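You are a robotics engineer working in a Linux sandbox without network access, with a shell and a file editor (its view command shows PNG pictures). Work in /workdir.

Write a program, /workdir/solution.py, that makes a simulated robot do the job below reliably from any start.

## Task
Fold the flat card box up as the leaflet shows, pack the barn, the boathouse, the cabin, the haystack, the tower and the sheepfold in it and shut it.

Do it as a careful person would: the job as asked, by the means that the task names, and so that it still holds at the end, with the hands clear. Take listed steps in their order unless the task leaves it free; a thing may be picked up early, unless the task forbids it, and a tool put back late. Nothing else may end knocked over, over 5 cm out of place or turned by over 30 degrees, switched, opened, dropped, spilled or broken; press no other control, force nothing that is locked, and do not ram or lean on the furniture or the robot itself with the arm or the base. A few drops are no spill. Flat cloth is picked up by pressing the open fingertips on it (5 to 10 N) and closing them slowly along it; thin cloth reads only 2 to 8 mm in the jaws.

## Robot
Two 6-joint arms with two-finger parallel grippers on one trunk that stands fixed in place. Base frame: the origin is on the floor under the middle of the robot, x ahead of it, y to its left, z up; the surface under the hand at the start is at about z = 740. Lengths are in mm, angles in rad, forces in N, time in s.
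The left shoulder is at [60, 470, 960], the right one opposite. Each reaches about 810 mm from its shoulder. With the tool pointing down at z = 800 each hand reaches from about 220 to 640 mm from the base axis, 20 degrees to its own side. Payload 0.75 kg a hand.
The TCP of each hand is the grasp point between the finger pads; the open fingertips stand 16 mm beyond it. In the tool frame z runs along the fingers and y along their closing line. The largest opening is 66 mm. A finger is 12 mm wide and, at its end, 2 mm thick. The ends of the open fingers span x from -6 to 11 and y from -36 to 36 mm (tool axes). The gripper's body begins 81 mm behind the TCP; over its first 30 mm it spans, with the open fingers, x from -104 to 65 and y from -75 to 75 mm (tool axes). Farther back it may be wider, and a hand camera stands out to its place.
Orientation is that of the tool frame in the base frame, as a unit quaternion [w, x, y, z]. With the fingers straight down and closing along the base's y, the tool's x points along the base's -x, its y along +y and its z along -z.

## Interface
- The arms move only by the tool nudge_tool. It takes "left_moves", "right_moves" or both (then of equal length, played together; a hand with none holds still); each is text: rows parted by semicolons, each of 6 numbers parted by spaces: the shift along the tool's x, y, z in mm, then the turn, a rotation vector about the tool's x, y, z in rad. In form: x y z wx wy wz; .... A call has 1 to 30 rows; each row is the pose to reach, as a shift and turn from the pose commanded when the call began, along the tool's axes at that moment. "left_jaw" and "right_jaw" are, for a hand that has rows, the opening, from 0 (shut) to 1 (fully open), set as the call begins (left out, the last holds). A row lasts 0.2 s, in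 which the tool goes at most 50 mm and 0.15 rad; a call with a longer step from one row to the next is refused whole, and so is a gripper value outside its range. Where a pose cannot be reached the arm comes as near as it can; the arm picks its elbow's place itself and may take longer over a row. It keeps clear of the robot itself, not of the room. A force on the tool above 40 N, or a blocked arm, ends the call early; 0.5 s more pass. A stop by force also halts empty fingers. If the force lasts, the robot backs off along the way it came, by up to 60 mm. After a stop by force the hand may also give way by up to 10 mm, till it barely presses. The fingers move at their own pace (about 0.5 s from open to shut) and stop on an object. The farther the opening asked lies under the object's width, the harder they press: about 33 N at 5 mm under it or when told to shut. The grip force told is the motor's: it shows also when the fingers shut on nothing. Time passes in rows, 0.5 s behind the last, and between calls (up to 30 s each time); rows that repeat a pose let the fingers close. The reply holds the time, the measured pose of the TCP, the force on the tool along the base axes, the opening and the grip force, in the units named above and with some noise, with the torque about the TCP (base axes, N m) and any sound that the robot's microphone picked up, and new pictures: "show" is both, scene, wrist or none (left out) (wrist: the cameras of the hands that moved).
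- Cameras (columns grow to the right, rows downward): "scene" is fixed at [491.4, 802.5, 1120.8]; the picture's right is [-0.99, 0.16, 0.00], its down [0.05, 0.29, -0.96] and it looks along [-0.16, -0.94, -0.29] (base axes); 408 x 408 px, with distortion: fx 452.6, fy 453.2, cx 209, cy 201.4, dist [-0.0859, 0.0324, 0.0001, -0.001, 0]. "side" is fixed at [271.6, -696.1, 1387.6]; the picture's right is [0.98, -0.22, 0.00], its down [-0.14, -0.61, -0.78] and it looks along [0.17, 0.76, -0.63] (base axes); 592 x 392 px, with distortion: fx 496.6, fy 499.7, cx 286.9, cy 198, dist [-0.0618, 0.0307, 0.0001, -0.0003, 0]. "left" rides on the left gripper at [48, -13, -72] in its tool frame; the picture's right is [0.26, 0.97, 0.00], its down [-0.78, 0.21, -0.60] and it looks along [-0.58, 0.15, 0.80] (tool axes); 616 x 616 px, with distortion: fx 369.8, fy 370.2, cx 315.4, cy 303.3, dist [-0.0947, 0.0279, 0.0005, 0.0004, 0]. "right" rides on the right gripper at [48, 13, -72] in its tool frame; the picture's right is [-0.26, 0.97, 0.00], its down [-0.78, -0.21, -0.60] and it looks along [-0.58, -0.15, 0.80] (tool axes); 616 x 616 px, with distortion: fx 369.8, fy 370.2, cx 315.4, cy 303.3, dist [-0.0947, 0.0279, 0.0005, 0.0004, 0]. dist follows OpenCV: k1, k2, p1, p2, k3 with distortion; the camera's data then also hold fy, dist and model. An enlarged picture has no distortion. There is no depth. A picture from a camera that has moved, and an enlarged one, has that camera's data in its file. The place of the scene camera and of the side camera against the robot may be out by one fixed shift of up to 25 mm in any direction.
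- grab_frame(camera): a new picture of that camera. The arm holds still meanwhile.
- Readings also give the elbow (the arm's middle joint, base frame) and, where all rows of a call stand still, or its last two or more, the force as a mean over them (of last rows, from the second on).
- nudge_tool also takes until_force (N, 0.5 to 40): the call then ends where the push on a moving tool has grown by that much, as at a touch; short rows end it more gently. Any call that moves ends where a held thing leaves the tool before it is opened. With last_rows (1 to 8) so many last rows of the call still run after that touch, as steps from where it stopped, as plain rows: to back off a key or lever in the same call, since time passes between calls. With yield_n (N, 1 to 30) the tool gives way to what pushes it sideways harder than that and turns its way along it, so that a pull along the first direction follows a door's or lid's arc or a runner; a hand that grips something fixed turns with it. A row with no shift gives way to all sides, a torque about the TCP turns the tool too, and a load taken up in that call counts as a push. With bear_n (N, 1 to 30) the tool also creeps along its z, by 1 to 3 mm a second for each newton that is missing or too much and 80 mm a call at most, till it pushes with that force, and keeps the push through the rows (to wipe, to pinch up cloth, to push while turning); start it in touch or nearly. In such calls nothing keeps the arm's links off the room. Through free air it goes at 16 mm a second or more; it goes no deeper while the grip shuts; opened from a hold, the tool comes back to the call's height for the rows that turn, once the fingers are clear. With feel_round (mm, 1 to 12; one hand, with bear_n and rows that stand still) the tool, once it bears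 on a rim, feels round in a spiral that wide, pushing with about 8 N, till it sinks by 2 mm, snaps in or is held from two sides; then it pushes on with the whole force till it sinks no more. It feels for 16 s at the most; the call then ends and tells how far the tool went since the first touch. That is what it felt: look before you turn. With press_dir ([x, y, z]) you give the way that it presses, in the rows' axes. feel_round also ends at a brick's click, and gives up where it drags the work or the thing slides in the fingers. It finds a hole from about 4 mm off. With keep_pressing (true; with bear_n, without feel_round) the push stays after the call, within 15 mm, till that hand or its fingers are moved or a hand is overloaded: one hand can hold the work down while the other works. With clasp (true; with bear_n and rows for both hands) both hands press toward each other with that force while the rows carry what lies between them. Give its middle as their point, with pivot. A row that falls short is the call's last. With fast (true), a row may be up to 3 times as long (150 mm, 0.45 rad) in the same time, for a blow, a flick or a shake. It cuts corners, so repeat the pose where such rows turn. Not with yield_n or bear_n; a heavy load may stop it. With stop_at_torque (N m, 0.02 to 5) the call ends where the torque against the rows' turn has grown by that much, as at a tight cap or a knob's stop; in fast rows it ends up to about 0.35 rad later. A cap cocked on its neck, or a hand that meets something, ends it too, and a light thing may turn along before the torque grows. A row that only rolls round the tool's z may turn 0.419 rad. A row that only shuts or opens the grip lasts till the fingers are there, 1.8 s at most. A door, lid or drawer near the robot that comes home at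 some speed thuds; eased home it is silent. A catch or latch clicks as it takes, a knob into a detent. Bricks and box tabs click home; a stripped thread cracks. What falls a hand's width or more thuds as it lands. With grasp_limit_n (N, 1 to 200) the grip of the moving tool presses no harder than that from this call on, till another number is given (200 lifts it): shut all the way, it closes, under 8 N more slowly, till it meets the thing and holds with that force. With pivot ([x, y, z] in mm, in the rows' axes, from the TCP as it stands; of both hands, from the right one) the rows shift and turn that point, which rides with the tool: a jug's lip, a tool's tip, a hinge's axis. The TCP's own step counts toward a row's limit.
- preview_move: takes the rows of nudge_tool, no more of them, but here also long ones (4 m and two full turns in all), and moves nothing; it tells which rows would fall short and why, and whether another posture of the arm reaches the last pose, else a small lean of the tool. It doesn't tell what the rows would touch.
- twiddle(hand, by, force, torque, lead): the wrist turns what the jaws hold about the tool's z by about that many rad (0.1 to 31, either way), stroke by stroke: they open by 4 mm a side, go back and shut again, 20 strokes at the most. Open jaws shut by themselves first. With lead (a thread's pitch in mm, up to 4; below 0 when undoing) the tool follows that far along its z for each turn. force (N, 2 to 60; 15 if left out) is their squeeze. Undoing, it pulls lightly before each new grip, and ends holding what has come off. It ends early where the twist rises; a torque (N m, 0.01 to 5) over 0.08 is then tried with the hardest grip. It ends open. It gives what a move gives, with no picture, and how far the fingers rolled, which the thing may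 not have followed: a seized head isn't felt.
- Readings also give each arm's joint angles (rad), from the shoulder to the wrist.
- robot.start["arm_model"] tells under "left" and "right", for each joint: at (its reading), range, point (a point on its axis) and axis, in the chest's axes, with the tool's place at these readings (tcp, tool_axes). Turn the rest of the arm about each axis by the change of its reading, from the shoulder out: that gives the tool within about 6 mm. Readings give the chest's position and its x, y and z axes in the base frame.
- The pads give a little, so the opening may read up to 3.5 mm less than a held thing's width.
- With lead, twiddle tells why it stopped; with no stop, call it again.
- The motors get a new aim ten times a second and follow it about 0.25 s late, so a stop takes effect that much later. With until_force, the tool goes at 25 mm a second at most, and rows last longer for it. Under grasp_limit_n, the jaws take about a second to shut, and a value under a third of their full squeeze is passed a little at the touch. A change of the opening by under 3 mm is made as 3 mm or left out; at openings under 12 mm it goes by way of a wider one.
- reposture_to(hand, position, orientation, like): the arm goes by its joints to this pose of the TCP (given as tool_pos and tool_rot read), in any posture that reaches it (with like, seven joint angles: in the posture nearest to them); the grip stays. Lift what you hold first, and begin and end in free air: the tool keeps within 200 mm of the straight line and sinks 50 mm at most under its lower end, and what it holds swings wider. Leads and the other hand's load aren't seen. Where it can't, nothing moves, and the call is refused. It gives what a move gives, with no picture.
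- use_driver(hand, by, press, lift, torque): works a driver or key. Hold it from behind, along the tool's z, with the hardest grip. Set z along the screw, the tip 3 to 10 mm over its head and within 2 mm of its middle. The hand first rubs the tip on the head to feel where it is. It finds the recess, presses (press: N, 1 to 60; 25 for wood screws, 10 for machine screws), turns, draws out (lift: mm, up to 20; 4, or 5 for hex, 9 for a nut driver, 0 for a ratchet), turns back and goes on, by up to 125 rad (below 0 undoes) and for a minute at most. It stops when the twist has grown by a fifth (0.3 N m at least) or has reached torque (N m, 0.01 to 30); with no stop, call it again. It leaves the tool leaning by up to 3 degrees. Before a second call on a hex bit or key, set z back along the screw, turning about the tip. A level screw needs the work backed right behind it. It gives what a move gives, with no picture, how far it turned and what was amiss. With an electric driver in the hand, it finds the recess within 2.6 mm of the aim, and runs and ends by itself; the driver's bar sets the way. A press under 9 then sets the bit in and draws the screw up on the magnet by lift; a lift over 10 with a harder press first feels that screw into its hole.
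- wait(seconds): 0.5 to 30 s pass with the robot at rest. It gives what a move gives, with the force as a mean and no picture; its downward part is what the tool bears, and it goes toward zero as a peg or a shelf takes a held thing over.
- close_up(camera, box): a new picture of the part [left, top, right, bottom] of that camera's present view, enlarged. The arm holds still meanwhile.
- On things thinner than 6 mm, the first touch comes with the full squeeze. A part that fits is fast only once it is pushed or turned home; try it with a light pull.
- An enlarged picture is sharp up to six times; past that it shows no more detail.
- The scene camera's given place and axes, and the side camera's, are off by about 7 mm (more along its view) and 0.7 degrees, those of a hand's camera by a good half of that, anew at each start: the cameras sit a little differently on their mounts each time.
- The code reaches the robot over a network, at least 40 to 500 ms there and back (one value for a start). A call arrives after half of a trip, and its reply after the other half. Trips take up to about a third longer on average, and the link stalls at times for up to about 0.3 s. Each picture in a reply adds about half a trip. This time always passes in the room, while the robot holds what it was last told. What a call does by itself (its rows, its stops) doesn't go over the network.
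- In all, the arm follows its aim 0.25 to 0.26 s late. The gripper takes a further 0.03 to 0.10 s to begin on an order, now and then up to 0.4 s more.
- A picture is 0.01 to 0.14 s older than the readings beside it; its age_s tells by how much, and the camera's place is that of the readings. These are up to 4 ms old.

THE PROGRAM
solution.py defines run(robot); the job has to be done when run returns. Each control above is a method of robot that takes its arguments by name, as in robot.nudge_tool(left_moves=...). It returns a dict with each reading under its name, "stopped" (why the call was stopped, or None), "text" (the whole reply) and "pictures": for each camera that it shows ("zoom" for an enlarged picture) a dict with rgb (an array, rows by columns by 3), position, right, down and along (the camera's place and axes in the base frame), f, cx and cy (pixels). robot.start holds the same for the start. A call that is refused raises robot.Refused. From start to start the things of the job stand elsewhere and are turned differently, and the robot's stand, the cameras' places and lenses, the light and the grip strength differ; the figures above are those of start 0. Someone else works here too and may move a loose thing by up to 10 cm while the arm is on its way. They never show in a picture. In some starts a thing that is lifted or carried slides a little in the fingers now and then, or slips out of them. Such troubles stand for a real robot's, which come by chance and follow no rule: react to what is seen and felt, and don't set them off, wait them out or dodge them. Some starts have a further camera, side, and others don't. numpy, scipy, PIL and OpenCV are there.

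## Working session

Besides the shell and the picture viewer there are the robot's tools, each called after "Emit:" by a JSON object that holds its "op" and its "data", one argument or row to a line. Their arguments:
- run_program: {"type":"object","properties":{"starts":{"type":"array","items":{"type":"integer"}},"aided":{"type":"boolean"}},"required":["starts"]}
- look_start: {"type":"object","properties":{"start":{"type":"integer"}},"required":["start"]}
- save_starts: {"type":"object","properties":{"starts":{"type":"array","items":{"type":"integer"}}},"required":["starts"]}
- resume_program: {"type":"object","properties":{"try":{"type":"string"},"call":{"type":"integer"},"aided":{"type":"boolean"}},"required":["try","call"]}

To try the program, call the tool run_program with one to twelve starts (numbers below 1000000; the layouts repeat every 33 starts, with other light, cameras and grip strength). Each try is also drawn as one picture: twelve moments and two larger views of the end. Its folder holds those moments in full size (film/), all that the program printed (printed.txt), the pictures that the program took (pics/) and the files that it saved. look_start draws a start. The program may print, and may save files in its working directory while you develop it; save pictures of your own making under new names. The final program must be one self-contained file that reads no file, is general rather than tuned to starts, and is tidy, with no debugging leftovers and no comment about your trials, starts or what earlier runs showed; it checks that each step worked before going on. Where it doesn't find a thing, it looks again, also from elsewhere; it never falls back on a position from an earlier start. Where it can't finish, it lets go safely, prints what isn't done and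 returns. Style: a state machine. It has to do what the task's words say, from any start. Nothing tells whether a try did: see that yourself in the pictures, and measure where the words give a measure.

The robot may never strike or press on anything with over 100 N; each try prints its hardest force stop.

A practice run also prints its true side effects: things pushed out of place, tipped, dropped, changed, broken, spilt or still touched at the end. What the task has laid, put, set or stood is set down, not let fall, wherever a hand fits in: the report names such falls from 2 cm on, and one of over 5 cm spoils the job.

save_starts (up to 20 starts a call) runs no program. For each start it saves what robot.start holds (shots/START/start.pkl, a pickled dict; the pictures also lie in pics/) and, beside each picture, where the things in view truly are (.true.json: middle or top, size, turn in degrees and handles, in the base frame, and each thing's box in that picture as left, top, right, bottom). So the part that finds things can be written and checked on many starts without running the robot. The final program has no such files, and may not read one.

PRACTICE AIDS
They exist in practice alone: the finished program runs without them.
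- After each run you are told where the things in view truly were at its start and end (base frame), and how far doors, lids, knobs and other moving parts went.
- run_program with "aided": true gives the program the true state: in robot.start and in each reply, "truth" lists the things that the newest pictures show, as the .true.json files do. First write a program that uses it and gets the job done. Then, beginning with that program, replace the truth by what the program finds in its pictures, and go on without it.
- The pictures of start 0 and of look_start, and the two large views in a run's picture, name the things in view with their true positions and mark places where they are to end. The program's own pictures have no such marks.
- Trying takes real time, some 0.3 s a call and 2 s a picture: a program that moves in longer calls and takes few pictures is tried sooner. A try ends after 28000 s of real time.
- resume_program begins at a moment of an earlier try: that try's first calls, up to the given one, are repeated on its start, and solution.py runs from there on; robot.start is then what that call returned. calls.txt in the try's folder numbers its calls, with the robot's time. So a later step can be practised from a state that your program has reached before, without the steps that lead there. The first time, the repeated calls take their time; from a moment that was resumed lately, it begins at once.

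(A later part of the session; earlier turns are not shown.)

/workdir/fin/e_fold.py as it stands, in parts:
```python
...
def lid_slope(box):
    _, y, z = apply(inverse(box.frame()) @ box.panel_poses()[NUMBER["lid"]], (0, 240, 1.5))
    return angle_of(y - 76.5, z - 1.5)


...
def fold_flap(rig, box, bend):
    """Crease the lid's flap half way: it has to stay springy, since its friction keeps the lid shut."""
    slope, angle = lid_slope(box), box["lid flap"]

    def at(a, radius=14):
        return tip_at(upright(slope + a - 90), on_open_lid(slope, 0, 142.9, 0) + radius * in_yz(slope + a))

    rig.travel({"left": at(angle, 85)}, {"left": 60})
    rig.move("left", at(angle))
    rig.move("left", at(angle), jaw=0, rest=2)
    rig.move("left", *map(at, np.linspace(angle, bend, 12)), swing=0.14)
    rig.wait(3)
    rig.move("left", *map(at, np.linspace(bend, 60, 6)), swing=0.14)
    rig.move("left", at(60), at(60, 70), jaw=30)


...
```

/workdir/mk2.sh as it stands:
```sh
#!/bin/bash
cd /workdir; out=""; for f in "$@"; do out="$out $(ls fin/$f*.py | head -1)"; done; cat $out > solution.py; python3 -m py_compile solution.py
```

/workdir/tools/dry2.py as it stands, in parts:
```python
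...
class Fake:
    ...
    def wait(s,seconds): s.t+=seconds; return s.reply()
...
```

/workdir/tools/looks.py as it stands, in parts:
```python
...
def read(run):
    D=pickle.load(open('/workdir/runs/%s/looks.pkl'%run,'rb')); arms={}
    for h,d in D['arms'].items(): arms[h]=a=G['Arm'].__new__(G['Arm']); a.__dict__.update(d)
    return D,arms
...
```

```bash
cd /workdir; python3 - <<'E'
p='fin/e_fold.py'; s=open(p).read()
s=s.replace('''    slope, angle = lid_slope(box), box["lid flap"]

    def at(a, radius=14):
''','''    rest, angle = lid_slope(box), box["lid flap"]

    def at(a, radius=14):
        slope = rest - np.clip(0.5 * (a - 80), 0, 18)
''')
s=s.replace("np.linspace(angle, bend, 12)), swing=0.14)\n    rig.wait(3)","np.linspace(angle, bend, 14)), swing=0.14)\n    rig.wait(4)")
open(p,'w').write(s)
E
./mk2.sh a_ b_ c_ d_ e_ h_ z_; python3 tools/dry2.py 13 | grep -E "flap|shut|File|Error"; sed -n 1179p solution.py; ./mk2.sh a_ b_ c_ d_ e_ h_ z_ g1
```

```text
flap        t 649 -jump -8@1123 hands 79@1123 plate 121@1023 q5 47@1123 room 75@1123 table 60@1023
shut        t 711 -jump -15@1155 hands 1@1179 plate 125@1153 q5 33@1155 room 54@1179 street 11@1153 table 2@1153
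        rig.move("right", *[on_flap(27, a) for a in np.linspace(rest, bend, 8)], step=4, rest=1)
```

```bash
cd /workdir && wc -l fin/*.py && cat mk2.sh
```

```text
  137 fin/a_geom.py
  261 fin/b_arm.py
  124 fin/c_box.py
  277 fin/d_see.py
  389 fin/e_fold.py
    2 fin/g1.py
  204 fin/h_job.py
   82 fin/z_dev.py
 1476 total
#!/bin/bash
cd /workdir; out=""; for f in "$@"; do out="$out $(ls fin/$f*.py | head -1)"; done; cat $out > solution.py; python3 -m py_compile solution.py
```

```bash
cd /workdir && cat fin/a_geom.py fin/b_arm.py fin/c_box.py
```

```text
"""Fold a flat postal box, pack six model buildings in it and shut it.

Lengths are in mm and angles in degrees, apart from joint angles (rad).  The box frame has its
origin under the middle of the box's floor, y towards the lid and z up.
"""
from collections import namedtuple

import cv2
import numpy as np
from scipy.spatial import cKDTree
from scipy.spatial.transform import Rotation

HANDS = ("left", "right")
TABLE_Z = 740.0
X, Y, Z = np.eye(3)
NO_FORCE = np.zeros(3)


class Trouble(Exception):
    """A step cannot go on as planned."""


# ------------------------------------------------------------------------------------ geometry

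def vec(*values):
    return np.array(values, float)


def unit(v):
    v = np.asarray(v, float)
    return v / np.maximum(np.linalg.norm(v, axis=-1, keepdims=True), 1e-9)


def cos(degrees):
    return np.cos(np.radians(degrees))


def sin(degrees):
    return np.sin(np.radians(degrees))


def angle_of(x, y):
    return np.degrees(np.arctan2(y, x))


def rotation(rotvec):
    return cv2.Rodrigues(np.asarray(rotvec, float))[0]


def rotvec_of(matrix):
    return Rotation.from_matrix(matrix).as_rotvec()


def turn(axis, degrees):
    return rotation(axis * np.radians(degrees))


def pose(rot=np.eye(3), position=(0, 0, 0)):
    matrix = np.eye(4)
    matrix[:3, :3] = rot
    matrix[:3, 3] = position
    return matrix


def shift(x, y, z):
    return pose(position=(x, y, z))


def on_table(x, y, yaw):
    return pose(turn(Z, yaw), (x, y, TABLE_Z))


def yaw_of(p):
    return angle_of(p[0, 0], p[1, 0])


def inverse(p):
    return pose(p[:3, :3].T, -p[:3, :3].T @ p[:3, 3])


def apply(p, points):
    return np.asarray(points, float) @ p[:3, :3].T + p[:3, 3]


def twist(v):
    """The pose of a small motion: three turns (degrees), then three shifts."""
    return pose(rotation(np.radians(v[:3])), v[3:6])


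def twist_of(p):
    return np.r_[np.degrees(rotvec_of(p[:3, :3])), p[:3, 3]]


def blend(a, b, share):
    rot = a[:3, :3] @ rotation(share * rotvec_of(a[:3, :3].T @ b[:3, :3]))
    return pose(rot, a[:3, 3] + share * (b[:3, 3] - a[:3, 3]))


def gap(a, b):
    """Distance (mm) and angle (rad) between two poses."""
    return np.linalg.norm(a[:3, 3] - b[:3, 3]), np.linalg.norm(rotvec_of(a[:3, :3].T @ b[:3, :3]))


def tool(fingers, camera_side):
    """Tool orientation from the way the fingers point and the side its camera is on."""
    z = unit(fingers)
    x = unit(np.asarray(camera_side, float) - z * (z @ camera_side))
    return np.column_stack([x, np.cross(z, x), z])


def lean(towards_x, towards_y):
    """Straight down, with the fingertips swung so many degrees towards +x and +y."""
    return unit([np.tan(np.radians(towards_x)), np.tan(np.radians(towards_y)), -1])


def in_xy(degrees):
    return vec(cos(degrees), sin(degrees), 0)


def in_yz(degrees):
    return vec(0, cos(degrees), sin(degrees))



def robust_step(misses, start, prior, spread, scale):
    """One Gauss-Newton step from start towards no misses and the prior; misses beyond scale count less.

    Returns the new values and their information matrix.
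    """
    now = misses(start)
    slopes = np.column_stack([(misses(start + 1e-3 * way) - now) / 1e-3 for way in np.eye(len(start))])
    step = np.zeros(len(start))
    for widening in (4, 2, 1, 1, 1):
        weighted = slopes.T / (1 + ((now + slopes @ step) / (scale * widening)) ** 2)
        information = weighted @ slopes + np.diag(spread ** -2.0)
        step = -np.linalg.solve(information, weighted @ now + (start - prior) / spread ** 2)
    return start + step, information

# ---------------------------------------------------------------------------------------- arms

JOINTS = [0, 1, 3, 4, 5, 6]
UPPER_ARM, ELBOW_BEND = np.hypot(60, 300), np.arctan2(60, 300)
FOREARM, WRIST_TO_TCP, WRIST_REACH = 300.0, 199.8, 603.0
OPEN = 66.0
JOINT_STIFFNESS = vec(127, 260, 230, 40, 130, 15)      # N m / rad


def fingertip(finger=0, width=0.0):
    """A fingertip in the tool frame; finger is +1 or -1 along y, 0 for the middle."""
    return vec(2.5, finger * width / 2, 16)


def tip_at(rot, point, finger=0, width=0.0):
    return pose(rot, np.asarray(point, float) - rot @ fingertip(finger, width))


def finger_towards(rot, direction):
    return 1 if rot[:, 1] @ direction > 0 else -1


class Arm:
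    """Kinematics of one arm, what has been learnt of its errors, and its present aim."""

    def __init__(self, name, start):
        model = start["arm_model"][name]
        self.name = name
        self.sign = np.sign(model["axis"][0][2])
        self.limits = np.array(model["range"])[JOINTS] + [0.03, -0.03]
        self.shoulder = vec(60, -470 * self.sign, 960)
        self.take(start)
        self.given_mount = inverse(self.reading) @ camera_pose(start["pictures"][name])
        self.set_errors(np.zeros(18))
        self.drift = np.zeros(6)        # the way each joint moved last, -1 to 1
        self.grey = None                # how its camera shows the colour of the table
        self.stand_still()

    def set_errors(self, errors):
        """Offsets of the six joints' readings, a twist of the camera's mount, and one of the arm's base."""
        self.errors = errors
        self.offset = np.radians(errors[:6])
        self.mount = self.given_mount @ twist(errors[6:12])
        self.base = shift(*self.shoulder) @ twist(errors[12:]) @ shift(*-self.shoulder)

    def take(self, reply):
        w, x, y, z = reply[self.name + "_tool_rot"]
        self.reading = pose(Rotation.from_quat([x, y, z, w]).as_matrix(), reply[self.name + "_tool_pos"])
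        self.joints = self.solve(self.reading)[0]
        self.width = reply[self.name + "_gripper_width"]

    def stand_still(self):
        self.command, self.aim, self.push = self.reading, self.joints, NO_FORCE

    def true_pose(self, joints):
        return self.base @ self.chain(joints + self.offset)[0]

    def chain(self, q):
        """Tool pose, joint axes and points on them."""
        base = rotation(Z * self.sign * q[0])
        elbow = self.shoulder + UPPER_ARM * (base @ rotation(Y * (q[1] + ELBOW_BEND)))[:, 2]
        fore = base @ rotation(Y * (q[1] + q[2]))
        wrist = elbow + FOREARM * fore[:, 2]
        rolled = fore @ rotation(Z * self.sign * q[3])
        rot = rolled @ rotation(Y * q[4]) @ rotation(Z * self.sign * q[5])
        axes = np.array([Z * self.sign, base[:, 1], base[:, 1],
                         self.sign * fore[:, 2], rolled[:, 1], self.sign * rot[:, 2]])
        points = np.array([self.shoulder, self.shoulder, elbow, wrist, wrist, wrist])
        return pose(rot, wrist + WRIST_TO_TCP * rot[:, 2]), axes, points

    def solve(self, goal):
        """Joint angles for a tool pose, and the distance from the shoulder to the wrist."""
        v = goal[:3, 3] - WRIST_TO_TCP * goal[:3, 2] - self.shoulder
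        span = np.linalg.norm(v)
        bend = np.arccos(np.clip((span ** 2 - UPPER_ARM ** 2 - FOREARM ** 2) / (2 * UPPER_ARM * FOREARM), -1, 1))
        pitch = (np.arctan2(np.hypot(v[0], v[1]), v[2]) - ELBOW_BEND
                 - np.arctan2(FOREARM * np.sin(bend), UPPER_ARM + FOREARM * np.cos(bend)))
        heading = np.arctan2(v[1], v[0])
        w = (rotation(Z * heading) @ rotation(Y * (pitch + bend + ELBOW_BEND))).T @ goal[:3, :3]
        return vec(self.sign * heading, pitch, bend + ELBOW_BEND, self.sign * np.arctan2(w[1, 2], w[0, 2]),
                   np.arccos(np.clip(w[2, 2], -1, 1)), self.sign * np.arctan2(w[2, 1], -w[2, 0])), span

    def reach(self, goal):
        """Joint readings for a true tool pose, and the room (about mm) left to the arm's limits."""
        q, span = self.solve(inverse(self.base) @ goal)
        q = q - self.offset
        inside = np.minimum(q - self.limits[:, 0], self.limits[:, 1] - q).min()
        return q, min(WRIST_REACH - span, 200 * inside)

    def commands(self, goals, pushes, frozen):
        """Poses to command so that the soft, sticky joints end at the goals, pushing as asked."""
        solved = [self.reach(goal) for goal in goals]
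        if min(room for _, room in solved) < -2:
            raise Trouble(f"the {self.name} arm cannot reach")
        out = []
        for (q, _), push in zip(solved, pushes):
            if not frozen:
                self.drift = np.clip(self.drift + (q - self.aim) / np.radians(0.08), -1, 1)
            self.aim, self.push = q, push
            tcp, axes, points = self.chain(q + self.offset)
            give = np.cross(axes, tcp[:3, 3] - points) @ push / 1000 / JOINT_STIFFNESS
            out.append(self.chain(q + self.lag(tcp, points) + give)[0])
        return out

    def lag(self, tcp, points):
        """How far friction keeps each joint behind its command; the shoulder's grows with the reach."""
        lever = np.linalg.norm((0.5 * (tcp[:3, 3] + points[3]) - self.shoulder)[:2])
        raising = np.clip(1.25 + (lever - 430) * 0.0058, 1.0, 2.2)
        friction = vec(0.17, (raising + 0.7) / 2, 0.47, 0.28, 0.3, 0.33)
        return np.radians(vec(0, (0.7 - raising) / 2, 0, 0, 0, 0) + friction * self.drift)


def camera_pose(picture):
    u, _, vt = np.linalg.svd(np.column_stack([picture["right"], picture["down"], picture["along"]]))
    return pose(u @ vt, picture["position"])


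class Rig:
    """Both arms.  Poses and forces are given in the frame `self.frame`."""

    def __init__(self, robot):
        self.robot = robot
        self.arms = {hand: Arm(hand, robot.start) for hand in HANDS}
        self.frame = np.eye(4)
        self.clicks = 0

    def call(self, name, **arguments):
        try:
            reply = getattr(self.robot, name)(**arguments)
        except self.robot.Refused as refusal:
            raise Trouble(f"{name} was refused: {refusal}") from None
        for arm in self.arms.values():
            arm.take(reply)
        self.clicks += reply.get("text", "").count("click")
        return reply

    def wait(self, seconds):
        self.call("wait", seconds=seconds)

    def pose(self, hand):
        """Where the tool is."""
        arm = self.arms[hand]
        return inverse(self.frame) @ arm.true_pose(arm.joints)

    def aim(self, hand):
        """Where the tool was last sent."""
        arm = self.arms[hand]
        return inverse(self.frame) @ arm.true_pose(arm.aim)

    def tip(self, hand, finger=0):
        return apply(self.pose(hand), fingertip(finger, self.arms[hand].width))

    def play(self, commands, jaws, **options):
        """Send commanded poses, a row each; returns why the robot stopped, if it did."""
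        count = len(next(iter(commands.values())))
        for first in range(0, count, 30):
            arguments = dict(options)
            for hand, poses in commands.items():
                back = inverse(self.arms[hand].command)
                steps = [back @ p for p in poses[first:first + 30]]
                arguments[hand + "_moves"] = ";".join(
                    "%.2f %.2f %.2f %.4f %.4f %.4f" % (*s[:3, 3], *rotvec_of(s[:3, :3])) for s in steps)
                if hand in jaws and first == 0:
                    arguments[hand + "_jaw"] = float(np.clip(jaws[hand] / OPEN, 0, 1))
            reply = self.call("nudge_tool", **arguments)
            for hand, poses in commands.items():
                self.arms[hand].command = poses[first:first + 30][-1]
            if reply.get("stopped"):
                return reply["stopped"]
        return None

    def rows(self, commands):
        """The commands with rows put in wherever a step is longer than the robot allows."""
        last = {hand: self.arms[hand].command for hand in commands}
        out = {hand: [] for hand in commands}
        for row in zip(*commands.values()):
            gaps = np.array([gap(last[hand], p) for hand, p in zip(commands, row)])
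            count = max(1, int(np.ceil((gaps / [48, 0.145]).max())))
            for hand, p in zip(commands, row):
                out[hand] += [blend(last[hand], p, (i + 1) / count) for i in range(count)]
                last[hand] = p
        return out

    def move_both(self, ways, jaws=None, step=20.0, swing=0.1, rest=0, frozen=False, **options):
        """Move hands together through poses or (pose, force) pairs, `step` mm and `swing` rad a row."""
        goals, pushes = {hand: [] for hand in ways}, {hand: [] for hand in ways}
        now = {hand: (self.frame @ self.aim(hand), self.arms[hand].push) for hand in ways}
        for way in zip(*ways.values()):
            way = [w if isinstance(w, tuple) else (w, NO_FORCE) for w in way]
            then = {hand: (self.frame @ p, self.frame[:3, :3] @ f) for hand, (p, f) in zip(ways, way)}
            sizes = np.array([(*gap(now[h][0], then[h][0]), np.linalg.norm(then[h][1] - now[h][1])) for h in ways])
            count = max(1, int(np.ceil((sizes / [step, swing, 3.0]).max())))
            for hand in ways:
                (p0, f0), (p1, f1) = now[hand], then[hand]
                for share in np.arange(1, count + 1) / count:
                    goals[hand].append(blend(p0, p1, share))
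                    pushes[hand].append(f0 + share * (f1 - f0))
            now = then
        commands = {hand: self.arms[hand].commands(goals[hand], pushes[hand], frozen) for hand in ways}
        commands = self.rows({hand: poses + poses[-1:] * rest for hand, poses in commands.items()})
        stopped = self.play(commands, jaws or {}, **options)
        if stopped:
            self.after_stop(ways)
        return stopped

    def after_stop(self, moved):
        """A stop makes the measured poses the commanded ones; a hand that was pressing presses again."""
        for hand, arm in self.arms.items():
            wanted = arm.command
            if hand in moved or not arm.push.any():
                arm.stand_still()
            else:
                arm.command = arm.reading
                self.play({hand: [blend(arm.reading, wanted, share) for share in (0.25, 0.5, 0.75, 1)]}, {})

    def move(self, hand, *ways, jaw=None, **options):
        """One hand.  Springy card that shifts between the jaws stops the call: it is then finished."""
        stopped = self.move_both({hand: ways}, {} if jaw is None else {hand: jaw}, **options)
        if stopped and "held thing" in stopped:
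            self.move_both({hand: ways[-1:]}, **options)
        return stopped

    def rise(self, hand, height):
        """Stop pushing, then go straight up till the fingertips are at least that high."""
        here = self.aim(hand)
        ways = [shift(0, 0, max(0, height - self.tip(hand)[2])) @ here]
        if self.arms[hand].push.any():
            ways.insert(0, self.pose(hand))
        self.move(hand, *ways, step=30)

    def travel(self, goals, jaws=None):
        """Through free air, joint by joint, no lower than the lower end of the way."""
        ways = {}
        for hand, goal in goals.items():
            arm = self.arms[hand]
            end = arm.reach(self.frame @ goal)[0]
            poses = [arm.true_pose(arm.aim + share * (end - arm.aim)) for share in np.linspace(0, 1, 7)]
            lowest = min(poses[0][2, 3], poses[-1][2, 3])
            raised = [shift(0, 0, max(0, lowest - p[2, 3])) @ p for p in poses[1:-1]]
            ways[hand] = [inverse(self.frame) @ (r if arm.reach(r)[1] > 5 else p)
                          for r, p in zip(raised, poses[1:-1])] + [goal]
        if self.move_both(ways, jaws, step=44, swing=0.14):
            raise Trouble("a hand met something on its way")

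    def viewpoint(self, hand, rot, target, distance):
        """The tool pose from which the camera sees the target clear of the fingers, or one near it in reach."""
        arm = self.arms[hand]
        sight = unit(arm.mount[:3, 2] - 0.4 * arm.mount[:3, 1])
        view = self.frame @ pose(rot, np.asarray(target, float) - rot @ (arm.mount[:3, 3] + distance * sight))
        for _ in range(30):
            if arm.reach(view)[1] > 10:
                break
            view = shift(*10 * unit((arm.shoulder - view[:3, 3]) * [1, 1, 0])) @ view
        return inverse(self.frame) @ view

    def photograph(self, views):
        """Take the hands to their views, each (orientation, target, distance), for a picture each."""
        self.travel({hand: self.viewpoint(hand, *view) for hand, view in views.items()}, dict.fromkeys(views, OPEN))
        reply = self.call("nudge_tool", show="wrist", **{hand + "_moves": "0 0 0 0 0 0" for hand in views})
        return [Picture(reply["pictures"][hand], self.arms[hand]) for hand in views]


# ------------------------------------------------------------------------------------- the box

CARD = 3.0


def mirrored(outline):
    return [(-x, y) for x, y in outline][::-1]


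def symmetric(half):
    return half + mirrored(half)


SIDE = [(81.5, -73.4), (130.5, -73.4), (130.5, 73.4), (81.5, 73.4)]
FRONT_EAR = [(84.8, -73.4), (84.8, -132.8), (118.6, -132.8), (128.6, -112.7), (128.6, -73.4)]
BACK_EAR = [(84.8, 73.4), (128.6, 73.4), (128.6, 110.2), (118.5, 130.2), (84.8, 130.2)]
WING = [(77, 132.4), (87.1, 134.8), (98.1, 144), (108.8, 159.3), (118, 177.5), (118, 246.7), (77, 263)]
SLOT = [(26, -72), (26, -67.3), (62, -67.3), (62, -72)]

# panel: (the panel it hangs on, a point of the crease, the crease's axis, outline), all as laid flat
PANELS = {
    "floor": (None, (0, 0), X, symmetric([(81.5, -76.5), (81.5, 76.5)])),
    "right side": ("floor", (81.5, 0), -Y, SIDE),
    "left side": ("floor", (-81.5, 0), Y, mirrored(SIDE)),
    "right front ear": ("right side", (0, -73.4), -X, FRONT_EAR),
    "left front ear": ("left side", (0, -73.4), -X, mirrored(FRONT_EAR)),
    "right back ear": ("right side", (0, 73.4), X, BACK_EAR),
    "left back ear": ("left side", (0, 73.4), X, mirrored(BACK_EAR)),
    "front wall": ("floor", (0, -76.5), -X, symmetric([(82.9, -125.6), (82.9, -82), (81.5, -76.5)])),
    "wall top": ("front wall", (0, -125.6), -X, symmetric([(78.7, -132.4), (78.7, -125.6)])),
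    "inner wall": ("wall top", (0, -132.4), -X,
                   symmetric([(26, -179), (28, -182), (59, -182), (61, -179), (75.9, -179), (78.7, -132.4)])),
    "back wall": ("floor", (0, 76.5), X, symmetric([(81.4, 76.5), (81.4, 125.7)])),
    "lid": ("back wall", (0, 125.7), X, symmetric([(77, 125.7), (77, 268.6)])),
    "right lid wing": ("lid", (77, 0), -Y, WING),
    "left lid wing": ("lid", (-77, 0), Y, mirrored(WING)),
    "lid flap": ("lid", (0, 268.6), X, symmetric([(72.7, 268.6), (60.5, 310.2)])),
}
PLAN_SCALE, PLAN_CORNER = 4, vec(-140, -190)


def draw_plan():
    """The flat blank as a picture of panel numbers, -1 where there is no card."""
    plan = np.full((510 * PLAN_SCALE, 280 * PLAN_SCALE), -1, np.int16)
    shapes = [(i, panel[3]) for i, panel in enumerate(PANELS.values())] + [(-1, SLOT), (-1, mirrored(SLOT))]
    for number, outline in shapes:
        cv2.fillPoly(plan, [np.round((np.array(outline) - PLAN_CORNER) * PLAN_SCALE).astype(np.int32)], number)
    return plan


PLAN = draw_plan()


def panel_at(points):
    cells = np.round((points[..., :2] - PLAN_CORNER) * PLAN_SCALE)
    cells = np.clip(cells, 0, np.array(PLAN.shape[::-1]) - 1).astype(int)
    return PLAN[cells[..., 1], cells[..., 0]]


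def sample_edges(spacing=3.0):
    """Points along the panels' edges at half thickness, their outward normals, and their panels."""
    points, normals, owners = [], [], []
    shapes = [(i, panel[3]) for i, panel in enumerate(PANELS.values())] + [(0, SLOT), (0, mirrored(SLOT))]
    for number, outline in shapes:
        corners = np.column_stack([outline, np.full(len(outline), CARD / 2)])
        for a, b in zip(corners, np.roll(corners, -1, axis=0)):
            count = int(np.linalg.norm(b - a) / spacing)
            for i in range(count if count > 1 else 0):
                points.append(a + (i + 0.5) / count * (b - a))
                normals.append(np.cross(unit(b - a), Z))
                owners.append(number)
    return np.array(points), np.array(normals), np.array(owners)


EDGE_POINTS, EDGE_NORMALS, EDGE_PANELS = sample_edges()
EDGE_IS_CUT = panel_at(EDGE_POINTS + EDGE_NORMALS) < 0
EDGE_IS_FLUTED = EDGE_IS_CUT & (np.abs(EDGE_NORMALS[:, 0]) > 0.5)
NUMBER = {name: i for i, name in enumerate(PANELS)}


class Box:
    """The box's place on the table (x, y, yaw) and the angles of its creases (0 is flat)."""

    def __init__(self, place, angles=None):
        self.place = np.array(place, float)
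        self.angles = np.zeros(len(PANELS)) if angles is None else np.array(angles, float)

    def __getitem__(self, name):
        return self.angles[NUMBER[name]]

    def folded(self, angles):
        box = Box(self.place, self.angles)
        for name, angle in angles.items():
            box.angles[NUMBER[name]] = angle
        return box

    def frame(self):
        return on_table(*self.place)

    def panel_poses(self):
        poses = []
        for (parent, (x, y), axis, _), angle in zip(PANELS.values(), self.angles):
            crease, rot = vec(x, y, CARD / 2), turn(axis, angle)
            poses.append(poses[NUMBER[parent]] @ pose(rot, crease - rot @ crease) if parent else self.frame())
        return np.array(poses)

    def edges(self):
        """Edge points, their outward normals and their panels' normals, in the base frame."""
        poses = self.panel_poses()[EDGE_PANELS]
        points = np.einsum("nij,nj->ni", poses[:, :3, :3], EDGE_POINTS) + poses[:, :3, 3]
        return points, np.einsum("nij,nj->ni", poses[:, :3, :3], EDGE_NORMALS), poses[:, :3, 2]

    def depths(self, eye, points):
        """How far from the eye the rays through the points meet card first; inf where they don't."""
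        rays = unit(points - eye)
        depths = np.full(len(points), np.inf)
        for number, panel in enumerate(self.panel_poses()):
            origin, ways = apply(inverse(panel), eye), rays @ panel[:3, :3]
            reach = (CARD / 2 - origin[2]) / np.where(np.abs(ways[:, 2]) < 1e-6, 1e-6, ways[:, 2])
            hit = (reach > 0) & (panel_at(origin + reach[:, None] * ways) == number)
            depths = np.where(hit, np.minimum(depths, reach), depths)
        return depths
```

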